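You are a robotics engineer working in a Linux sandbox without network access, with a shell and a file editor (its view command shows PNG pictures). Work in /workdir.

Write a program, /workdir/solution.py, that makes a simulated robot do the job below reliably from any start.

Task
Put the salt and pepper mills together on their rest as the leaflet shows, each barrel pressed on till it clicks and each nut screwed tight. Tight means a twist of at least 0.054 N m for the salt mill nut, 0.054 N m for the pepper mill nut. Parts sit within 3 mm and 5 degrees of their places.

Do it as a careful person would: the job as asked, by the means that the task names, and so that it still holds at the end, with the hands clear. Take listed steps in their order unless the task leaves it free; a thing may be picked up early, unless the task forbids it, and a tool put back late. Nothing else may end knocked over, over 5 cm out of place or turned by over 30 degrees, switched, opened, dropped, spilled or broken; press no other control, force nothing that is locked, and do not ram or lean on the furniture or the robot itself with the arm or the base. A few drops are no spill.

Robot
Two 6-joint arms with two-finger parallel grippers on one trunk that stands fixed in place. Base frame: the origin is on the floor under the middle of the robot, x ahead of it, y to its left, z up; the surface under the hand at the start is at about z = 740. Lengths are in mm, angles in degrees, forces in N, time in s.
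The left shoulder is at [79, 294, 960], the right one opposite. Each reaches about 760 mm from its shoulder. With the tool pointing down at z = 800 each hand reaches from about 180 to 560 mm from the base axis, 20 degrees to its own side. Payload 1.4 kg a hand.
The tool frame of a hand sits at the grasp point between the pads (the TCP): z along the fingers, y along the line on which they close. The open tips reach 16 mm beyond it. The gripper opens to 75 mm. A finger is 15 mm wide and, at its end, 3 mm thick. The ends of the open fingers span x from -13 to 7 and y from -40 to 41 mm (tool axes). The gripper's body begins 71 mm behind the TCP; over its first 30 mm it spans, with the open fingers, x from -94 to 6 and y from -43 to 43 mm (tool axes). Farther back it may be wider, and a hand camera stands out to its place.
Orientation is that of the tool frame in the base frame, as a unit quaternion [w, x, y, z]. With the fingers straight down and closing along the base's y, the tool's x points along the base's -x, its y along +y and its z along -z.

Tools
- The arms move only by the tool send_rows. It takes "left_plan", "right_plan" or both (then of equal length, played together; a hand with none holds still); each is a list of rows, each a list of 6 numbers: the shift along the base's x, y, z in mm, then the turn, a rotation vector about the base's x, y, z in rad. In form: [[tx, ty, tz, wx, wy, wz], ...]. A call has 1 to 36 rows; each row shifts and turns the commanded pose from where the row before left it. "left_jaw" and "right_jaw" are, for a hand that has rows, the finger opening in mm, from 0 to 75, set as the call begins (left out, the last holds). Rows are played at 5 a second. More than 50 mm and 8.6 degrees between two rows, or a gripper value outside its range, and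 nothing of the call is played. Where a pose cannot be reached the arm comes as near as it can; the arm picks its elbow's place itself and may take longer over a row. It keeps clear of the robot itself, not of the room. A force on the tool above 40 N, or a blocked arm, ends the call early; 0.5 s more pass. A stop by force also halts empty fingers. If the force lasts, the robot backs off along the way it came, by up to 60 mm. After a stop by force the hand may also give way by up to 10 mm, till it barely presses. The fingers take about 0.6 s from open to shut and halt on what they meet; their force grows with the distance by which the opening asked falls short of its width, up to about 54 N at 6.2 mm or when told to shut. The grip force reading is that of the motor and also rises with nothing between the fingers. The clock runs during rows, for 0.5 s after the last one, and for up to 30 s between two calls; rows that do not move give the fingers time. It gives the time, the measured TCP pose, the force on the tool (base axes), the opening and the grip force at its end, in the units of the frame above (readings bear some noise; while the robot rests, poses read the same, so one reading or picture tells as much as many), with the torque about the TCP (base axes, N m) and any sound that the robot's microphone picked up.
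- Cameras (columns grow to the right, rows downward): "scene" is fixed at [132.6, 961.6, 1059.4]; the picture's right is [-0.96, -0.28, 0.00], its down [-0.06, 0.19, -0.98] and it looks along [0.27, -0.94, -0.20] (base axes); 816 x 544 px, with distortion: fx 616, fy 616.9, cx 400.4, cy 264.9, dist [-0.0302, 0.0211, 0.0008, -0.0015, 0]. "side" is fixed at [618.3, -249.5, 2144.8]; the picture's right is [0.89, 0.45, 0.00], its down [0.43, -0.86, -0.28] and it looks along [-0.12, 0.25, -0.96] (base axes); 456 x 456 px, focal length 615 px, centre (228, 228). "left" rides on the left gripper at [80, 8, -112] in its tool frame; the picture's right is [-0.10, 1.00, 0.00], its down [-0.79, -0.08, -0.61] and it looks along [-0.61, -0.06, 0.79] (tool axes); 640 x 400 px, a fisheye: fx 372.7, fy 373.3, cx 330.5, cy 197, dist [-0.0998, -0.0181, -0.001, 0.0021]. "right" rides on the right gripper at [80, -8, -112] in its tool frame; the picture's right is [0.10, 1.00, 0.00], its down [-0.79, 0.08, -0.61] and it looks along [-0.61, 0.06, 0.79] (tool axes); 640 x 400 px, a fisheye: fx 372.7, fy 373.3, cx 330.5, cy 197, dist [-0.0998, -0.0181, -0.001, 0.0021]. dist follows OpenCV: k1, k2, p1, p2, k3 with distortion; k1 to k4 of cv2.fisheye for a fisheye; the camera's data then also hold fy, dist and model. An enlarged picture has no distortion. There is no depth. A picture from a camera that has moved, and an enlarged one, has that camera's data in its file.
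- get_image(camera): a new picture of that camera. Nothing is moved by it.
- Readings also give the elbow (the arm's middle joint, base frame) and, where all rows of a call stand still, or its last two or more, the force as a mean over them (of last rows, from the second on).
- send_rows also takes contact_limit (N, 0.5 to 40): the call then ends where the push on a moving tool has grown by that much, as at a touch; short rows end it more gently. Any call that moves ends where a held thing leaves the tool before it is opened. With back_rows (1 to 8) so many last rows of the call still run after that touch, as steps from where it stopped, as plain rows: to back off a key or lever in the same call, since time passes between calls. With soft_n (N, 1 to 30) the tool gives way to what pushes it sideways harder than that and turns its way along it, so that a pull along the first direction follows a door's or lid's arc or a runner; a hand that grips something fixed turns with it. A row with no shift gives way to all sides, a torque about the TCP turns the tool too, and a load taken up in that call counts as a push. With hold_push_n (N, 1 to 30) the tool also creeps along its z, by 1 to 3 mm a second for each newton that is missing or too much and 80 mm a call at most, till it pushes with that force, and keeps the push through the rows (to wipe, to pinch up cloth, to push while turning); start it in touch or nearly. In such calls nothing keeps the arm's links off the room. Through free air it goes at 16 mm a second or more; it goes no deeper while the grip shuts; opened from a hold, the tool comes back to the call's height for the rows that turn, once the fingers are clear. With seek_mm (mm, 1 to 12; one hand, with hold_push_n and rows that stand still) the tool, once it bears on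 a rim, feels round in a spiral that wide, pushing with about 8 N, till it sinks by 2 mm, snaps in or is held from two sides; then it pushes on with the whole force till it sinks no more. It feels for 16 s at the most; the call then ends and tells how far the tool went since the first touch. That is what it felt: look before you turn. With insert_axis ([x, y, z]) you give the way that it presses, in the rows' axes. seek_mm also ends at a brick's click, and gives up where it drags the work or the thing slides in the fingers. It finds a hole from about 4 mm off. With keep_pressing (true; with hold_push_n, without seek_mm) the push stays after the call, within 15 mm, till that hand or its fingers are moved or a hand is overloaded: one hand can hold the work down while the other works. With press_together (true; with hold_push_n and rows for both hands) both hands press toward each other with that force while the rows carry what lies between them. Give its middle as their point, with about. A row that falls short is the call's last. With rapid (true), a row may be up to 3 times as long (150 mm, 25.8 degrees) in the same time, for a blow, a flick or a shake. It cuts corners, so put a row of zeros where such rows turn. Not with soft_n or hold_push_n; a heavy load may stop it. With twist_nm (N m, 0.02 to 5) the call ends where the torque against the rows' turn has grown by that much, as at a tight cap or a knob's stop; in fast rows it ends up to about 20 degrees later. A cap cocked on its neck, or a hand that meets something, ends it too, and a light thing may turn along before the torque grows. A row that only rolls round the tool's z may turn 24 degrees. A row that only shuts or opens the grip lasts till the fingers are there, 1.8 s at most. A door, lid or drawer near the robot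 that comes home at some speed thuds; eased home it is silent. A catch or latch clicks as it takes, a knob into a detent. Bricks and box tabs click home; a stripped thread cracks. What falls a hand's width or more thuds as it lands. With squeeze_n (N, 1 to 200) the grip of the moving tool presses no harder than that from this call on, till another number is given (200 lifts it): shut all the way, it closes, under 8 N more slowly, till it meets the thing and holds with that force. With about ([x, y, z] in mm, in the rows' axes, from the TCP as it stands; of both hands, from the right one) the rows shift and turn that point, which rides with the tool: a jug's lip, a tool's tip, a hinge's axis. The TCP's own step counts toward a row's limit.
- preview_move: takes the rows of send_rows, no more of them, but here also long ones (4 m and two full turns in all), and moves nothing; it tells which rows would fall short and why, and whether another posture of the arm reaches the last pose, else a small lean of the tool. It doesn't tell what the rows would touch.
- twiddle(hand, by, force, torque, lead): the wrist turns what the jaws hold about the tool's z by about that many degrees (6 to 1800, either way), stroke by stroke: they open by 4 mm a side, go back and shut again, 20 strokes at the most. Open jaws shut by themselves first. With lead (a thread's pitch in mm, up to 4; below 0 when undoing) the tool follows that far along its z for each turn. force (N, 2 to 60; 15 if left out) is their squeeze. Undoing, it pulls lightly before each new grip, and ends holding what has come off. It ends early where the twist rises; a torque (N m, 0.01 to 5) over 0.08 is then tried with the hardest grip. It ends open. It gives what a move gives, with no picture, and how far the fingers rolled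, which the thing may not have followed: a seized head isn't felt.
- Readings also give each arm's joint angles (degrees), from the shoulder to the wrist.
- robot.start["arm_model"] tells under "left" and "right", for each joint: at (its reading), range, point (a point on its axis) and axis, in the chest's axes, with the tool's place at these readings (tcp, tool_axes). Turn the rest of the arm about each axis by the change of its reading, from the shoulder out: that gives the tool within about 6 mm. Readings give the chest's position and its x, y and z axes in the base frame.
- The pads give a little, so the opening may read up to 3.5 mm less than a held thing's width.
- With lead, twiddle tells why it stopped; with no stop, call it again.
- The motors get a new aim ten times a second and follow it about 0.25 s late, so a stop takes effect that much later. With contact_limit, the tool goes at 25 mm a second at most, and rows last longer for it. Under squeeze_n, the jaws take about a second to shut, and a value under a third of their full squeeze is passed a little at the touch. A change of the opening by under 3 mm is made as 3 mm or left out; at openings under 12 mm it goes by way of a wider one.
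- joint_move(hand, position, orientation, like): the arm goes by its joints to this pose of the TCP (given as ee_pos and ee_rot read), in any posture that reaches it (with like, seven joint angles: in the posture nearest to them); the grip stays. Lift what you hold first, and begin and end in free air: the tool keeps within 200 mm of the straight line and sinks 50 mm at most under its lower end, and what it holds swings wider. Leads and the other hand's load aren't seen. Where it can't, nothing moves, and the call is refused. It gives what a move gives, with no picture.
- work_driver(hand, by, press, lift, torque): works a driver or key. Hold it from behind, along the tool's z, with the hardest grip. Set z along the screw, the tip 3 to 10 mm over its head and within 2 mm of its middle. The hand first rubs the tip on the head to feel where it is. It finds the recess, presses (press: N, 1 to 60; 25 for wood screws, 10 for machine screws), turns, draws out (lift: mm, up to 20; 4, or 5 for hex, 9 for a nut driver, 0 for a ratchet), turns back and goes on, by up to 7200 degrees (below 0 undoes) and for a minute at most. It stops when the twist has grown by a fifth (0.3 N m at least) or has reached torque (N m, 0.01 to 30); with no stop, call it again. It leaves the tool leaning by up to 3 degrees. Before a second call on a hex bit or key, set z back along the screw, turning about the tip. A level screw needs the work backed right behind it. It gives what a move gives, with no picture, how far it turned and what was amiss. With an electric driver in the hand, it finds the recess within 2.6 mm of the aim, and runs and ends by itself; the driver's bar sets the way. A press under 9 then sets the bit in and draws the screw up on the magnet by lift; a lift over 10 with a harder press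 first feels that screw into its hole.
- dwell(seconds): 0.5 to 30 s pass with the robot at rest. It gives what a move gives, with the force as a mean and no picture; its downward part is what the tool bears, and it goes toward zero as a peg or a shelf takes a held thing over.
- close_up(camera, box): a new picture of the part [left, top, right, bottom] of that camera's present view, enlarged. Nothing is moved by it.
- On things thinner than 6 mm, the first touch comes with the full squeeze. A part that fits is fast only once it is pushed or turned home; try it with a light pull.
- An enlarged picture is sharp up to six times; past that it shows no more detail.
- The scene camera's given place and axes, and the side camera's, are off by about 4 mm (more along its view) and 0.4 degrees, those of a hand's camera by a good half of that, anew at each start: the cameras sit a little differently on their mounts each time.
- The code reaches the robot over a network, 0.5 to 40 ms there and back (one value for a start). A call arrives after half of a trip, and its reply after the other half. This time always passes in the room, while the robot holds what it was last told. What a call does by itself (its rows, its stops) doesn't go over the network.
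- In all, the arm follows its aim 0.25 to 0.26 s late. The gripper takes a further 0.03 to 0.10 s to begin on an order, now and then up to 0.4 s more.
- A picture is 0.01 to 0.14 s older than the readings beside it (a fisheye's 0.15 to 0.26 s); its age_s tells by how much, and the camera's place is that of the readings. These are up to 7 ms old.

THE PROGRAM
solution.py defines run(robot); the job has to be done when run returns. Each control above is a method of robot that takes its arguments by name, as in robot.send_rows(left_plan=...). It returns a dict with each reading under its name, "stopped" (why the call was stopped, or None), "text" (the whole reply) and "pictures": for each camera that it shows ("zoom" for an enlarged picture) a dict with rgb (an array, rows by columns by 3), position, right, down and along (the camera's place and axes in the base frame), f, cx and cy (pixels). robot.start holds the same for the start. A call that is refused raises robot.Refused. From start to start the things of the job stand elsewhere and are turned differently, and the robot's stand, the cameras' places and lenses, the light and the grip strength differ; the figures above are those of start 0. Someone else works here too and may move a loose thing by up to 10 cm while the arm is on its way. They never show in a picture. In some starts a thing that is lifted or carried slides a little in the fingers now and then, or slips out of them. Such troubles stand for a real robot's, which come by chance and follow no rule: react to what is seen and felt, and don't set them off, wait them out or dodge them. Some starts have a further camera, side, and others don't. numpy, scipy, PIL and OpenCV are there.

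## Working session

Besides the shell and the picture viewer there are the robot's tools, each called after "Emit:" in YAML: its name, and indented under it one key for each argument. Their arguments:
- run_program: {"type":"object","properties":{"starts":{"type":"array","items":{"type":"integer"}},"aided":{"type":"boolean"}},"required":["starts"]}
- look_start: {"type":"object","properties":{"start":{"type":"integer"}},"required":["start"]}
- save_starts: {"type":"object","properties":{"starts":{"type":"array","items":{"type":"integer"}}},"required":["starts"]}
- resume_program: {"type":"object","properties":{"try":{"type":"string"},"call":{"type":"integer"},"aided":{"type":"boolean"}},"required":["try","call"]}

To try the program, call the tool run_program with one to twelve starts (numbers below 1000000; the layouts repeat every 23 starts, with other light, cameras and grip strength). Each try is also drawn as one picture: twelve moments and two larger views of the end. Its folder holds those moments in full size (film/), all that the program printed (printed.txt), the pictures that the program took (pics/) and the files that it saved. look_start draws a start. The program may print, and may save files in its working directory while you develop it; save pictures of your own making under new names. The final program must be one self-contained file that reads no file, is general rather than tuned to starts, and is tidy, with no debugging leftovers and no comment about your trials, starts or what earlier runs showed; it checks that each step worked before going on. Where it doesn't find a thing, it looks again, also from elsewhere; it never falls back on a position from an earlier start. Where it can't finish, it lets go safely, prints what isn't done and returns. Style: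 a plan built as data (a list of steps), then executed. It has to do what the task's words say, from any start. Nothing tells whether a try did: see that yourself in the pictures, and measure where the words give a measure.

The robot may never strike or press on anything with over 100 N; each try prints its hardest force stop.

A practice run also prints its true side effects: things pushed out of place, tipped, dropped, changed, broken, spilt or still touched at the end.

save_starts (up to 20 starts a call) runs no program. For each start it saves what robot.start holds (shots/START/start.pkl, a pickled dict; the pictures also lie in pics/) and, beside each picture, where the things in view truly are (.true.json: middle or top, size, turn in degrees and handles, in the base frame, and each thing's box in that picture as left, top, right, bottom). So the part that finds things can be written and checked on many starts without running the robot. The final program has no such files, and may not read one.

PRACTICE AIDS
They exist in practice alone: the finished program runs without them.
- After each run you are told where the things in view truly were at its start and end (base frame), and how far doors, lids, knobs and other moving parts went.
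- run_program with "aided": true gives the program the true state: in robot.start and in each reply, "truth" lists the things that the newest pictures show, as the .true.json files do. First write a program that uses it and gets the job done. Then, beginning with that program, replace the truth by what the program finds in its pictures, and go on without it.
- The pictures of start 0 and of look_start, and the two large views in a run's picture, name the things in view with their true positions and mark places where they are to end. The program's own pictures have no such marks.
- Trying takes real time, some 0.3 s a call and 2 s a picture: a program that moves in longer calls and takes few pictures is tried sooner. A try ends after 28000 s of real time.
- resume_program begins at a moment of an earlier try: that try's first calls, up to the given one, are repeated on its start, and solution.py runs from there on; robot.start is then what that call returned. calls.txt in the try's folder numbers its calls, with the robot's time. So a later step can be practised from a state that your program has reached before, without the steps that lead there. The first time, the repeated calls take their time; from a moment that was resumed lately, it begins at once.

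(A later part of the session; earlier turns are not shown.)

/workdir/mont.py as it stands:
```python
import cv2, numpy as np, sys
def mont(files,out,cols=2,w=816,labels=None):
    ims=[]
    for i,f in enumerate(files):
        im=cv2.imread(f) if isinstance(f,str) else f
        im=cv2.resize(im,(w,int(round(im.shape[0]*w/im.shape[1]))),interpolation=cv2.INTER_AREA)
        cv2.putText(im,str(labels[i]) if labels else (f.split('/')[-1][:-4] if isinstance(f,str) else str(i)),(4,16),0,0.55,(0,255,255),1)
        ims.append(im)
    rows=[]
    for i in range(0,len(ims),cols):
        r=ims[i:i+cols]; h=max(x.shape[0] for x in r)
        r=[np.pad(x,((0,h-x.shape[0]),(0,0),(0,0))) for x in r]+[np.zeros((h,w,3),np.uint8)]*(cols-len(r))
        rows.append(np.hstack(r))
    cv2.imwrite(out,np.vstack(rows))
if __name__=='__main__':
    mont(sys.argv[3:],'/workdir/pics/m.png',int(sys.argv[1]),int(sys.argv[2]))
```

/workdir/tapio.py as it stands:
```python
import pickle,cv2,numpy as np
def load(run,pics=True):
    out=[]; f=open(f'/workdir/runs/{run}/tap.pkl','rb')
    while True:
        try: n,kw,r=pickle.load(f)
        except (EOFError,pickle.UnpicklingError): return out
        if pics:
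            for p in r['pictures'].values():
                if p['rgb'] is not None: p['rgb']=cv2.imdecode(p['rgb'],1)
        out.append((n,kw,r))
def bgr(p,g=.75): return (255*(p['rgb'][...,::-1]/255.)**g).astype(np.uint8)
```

View /workdir/pics/m.png

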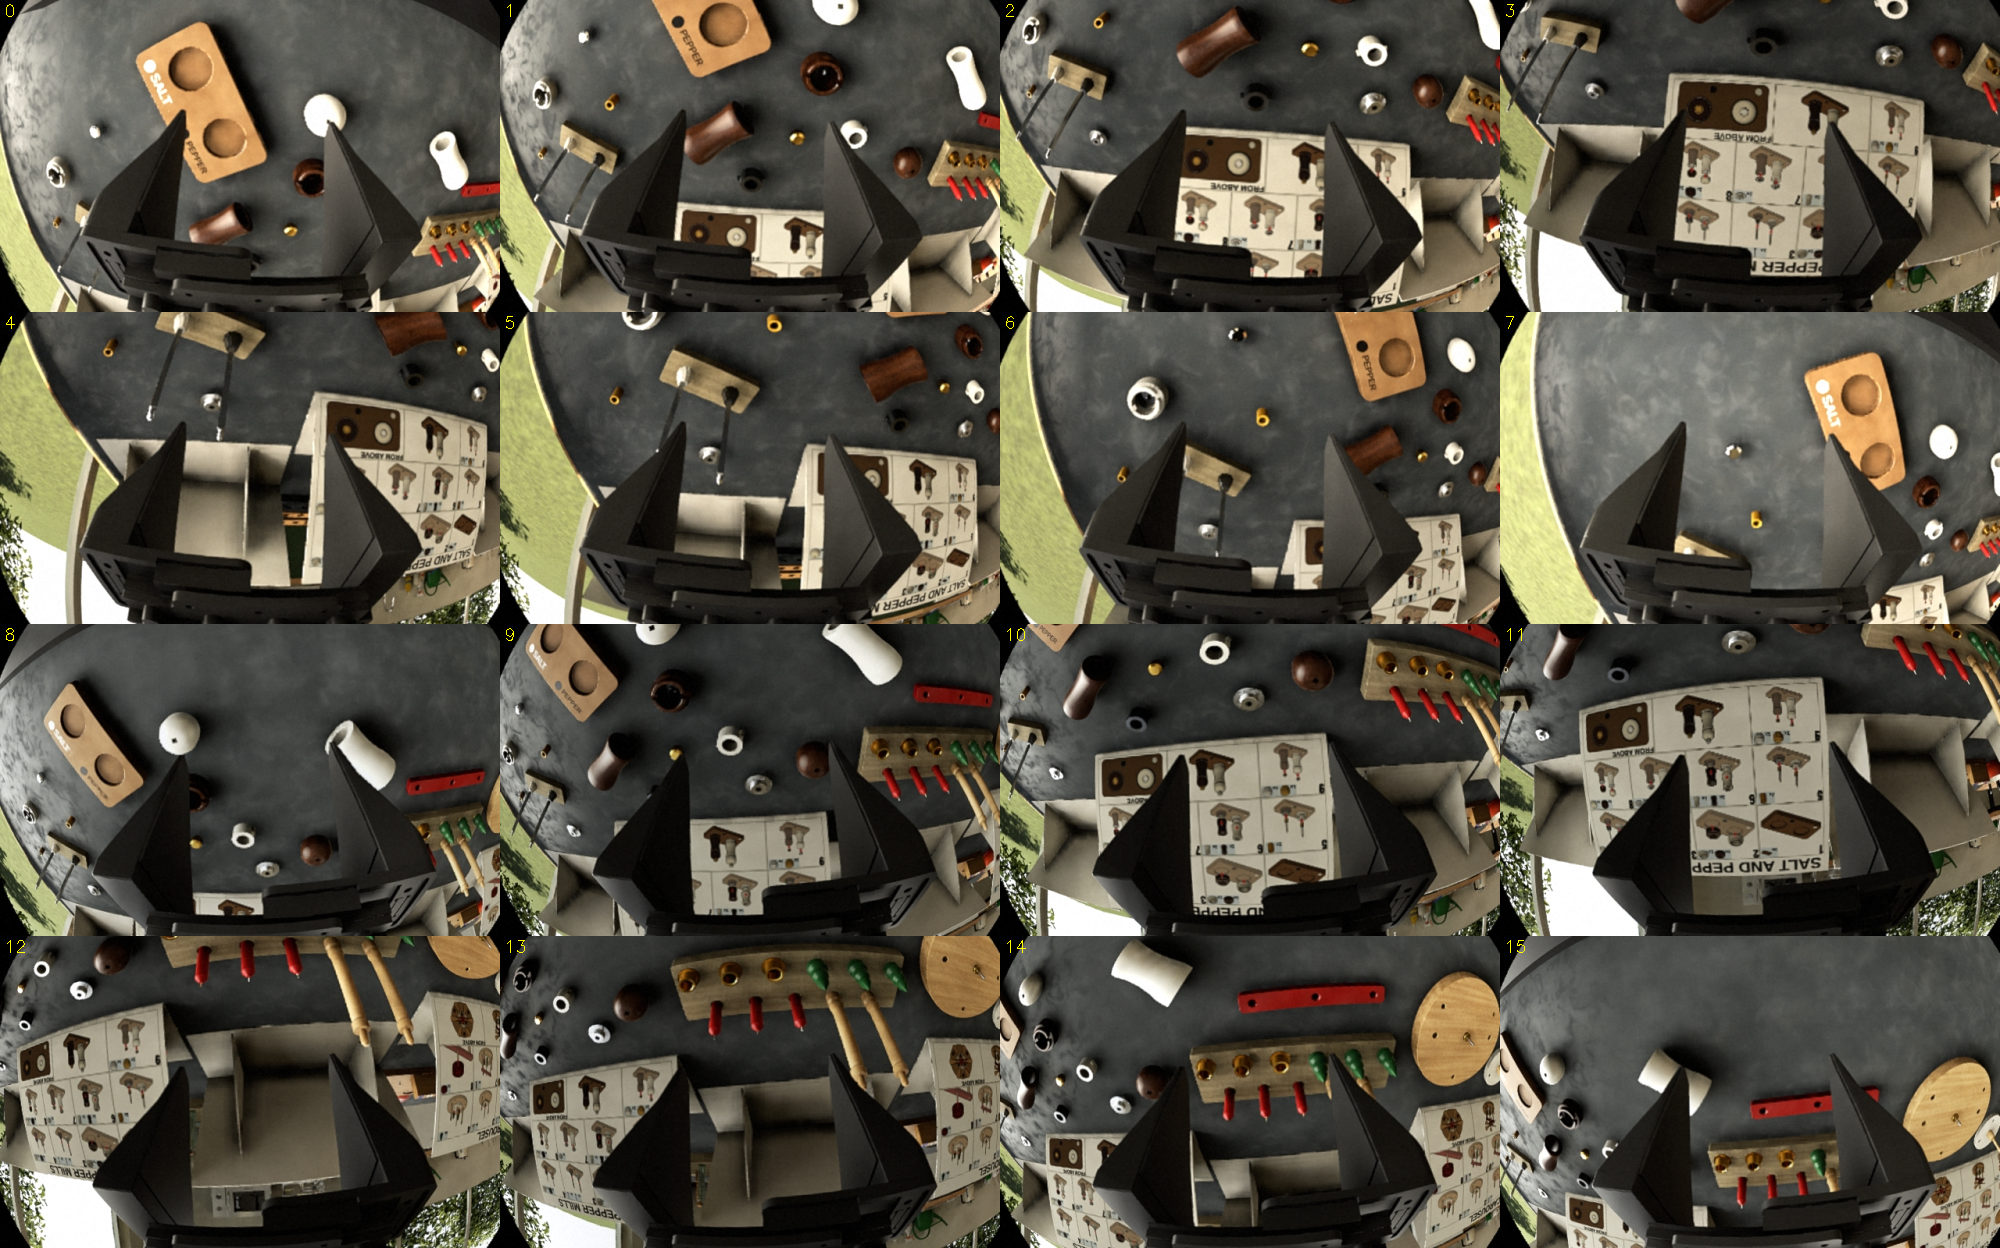

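View /workdir/pics/m1.png

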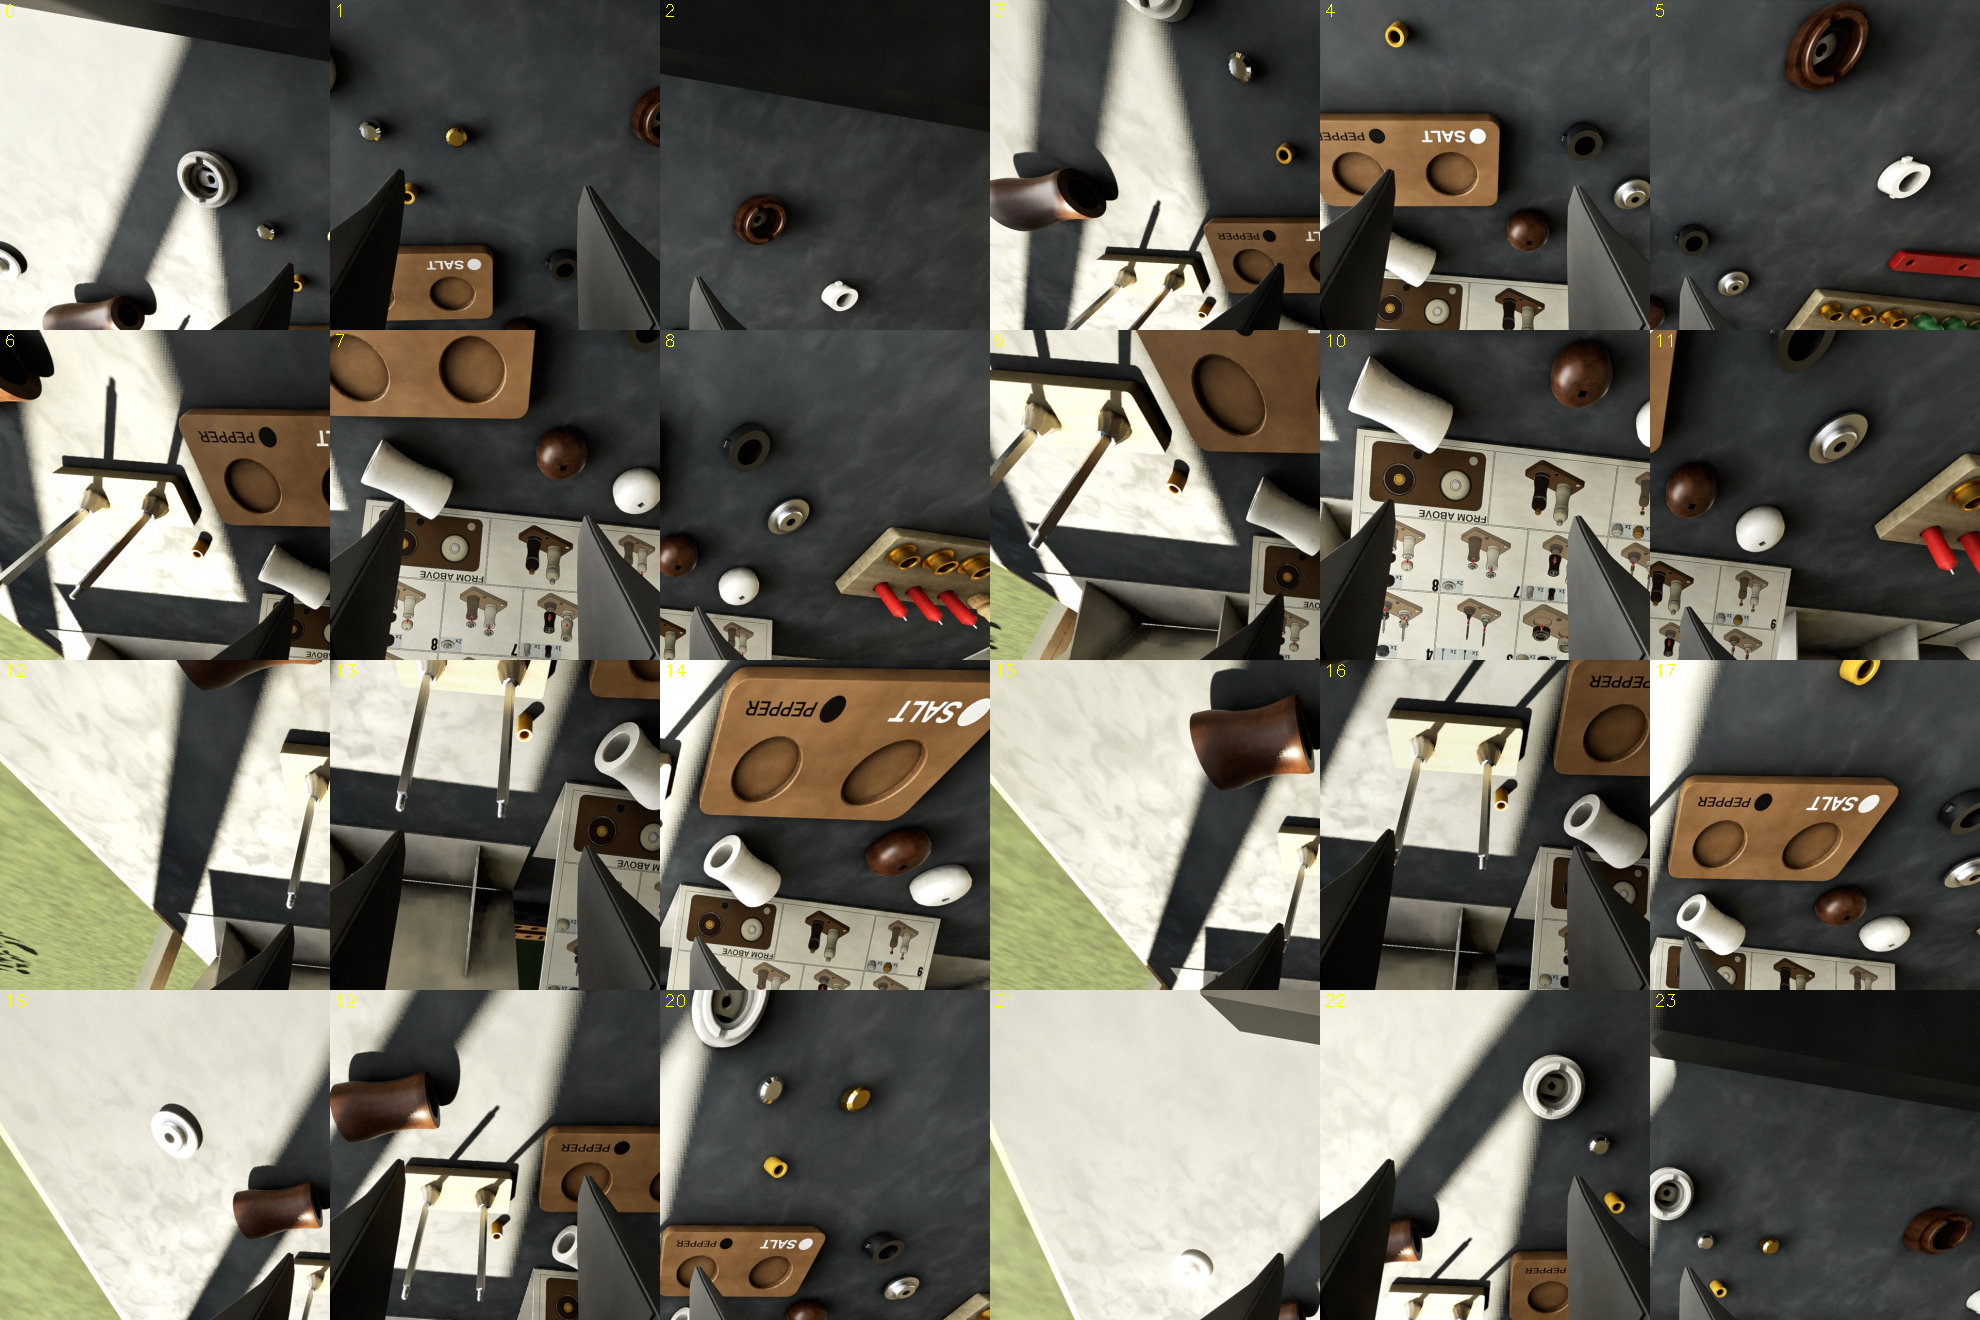

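```bash
cd /workdir && python3 - <<'E'
import pickle,numpy as np,cv2
from mont import mont
from tapio import *
D=pickle.load(open('runs/008_start2/log.pkl','rb'))[1]; E=pickle.load(open('runs/006_start1/log.pkl','rb'))[1]
g=lambda s,a,b,w:bgr(s['pic'])[a:a+w,b:b+w]
L=[g(D[45],20,200,300),g(D[41],0,0,640),g(E[33],130,130,380),g(E[7],170,170,300),g(E[37],170,170,300),g(E[31],120,120,400)]
mont(L,'pics/m.png',3,620)
print(D[45]['pic']['f'])
E
```

```text
1648.5
```

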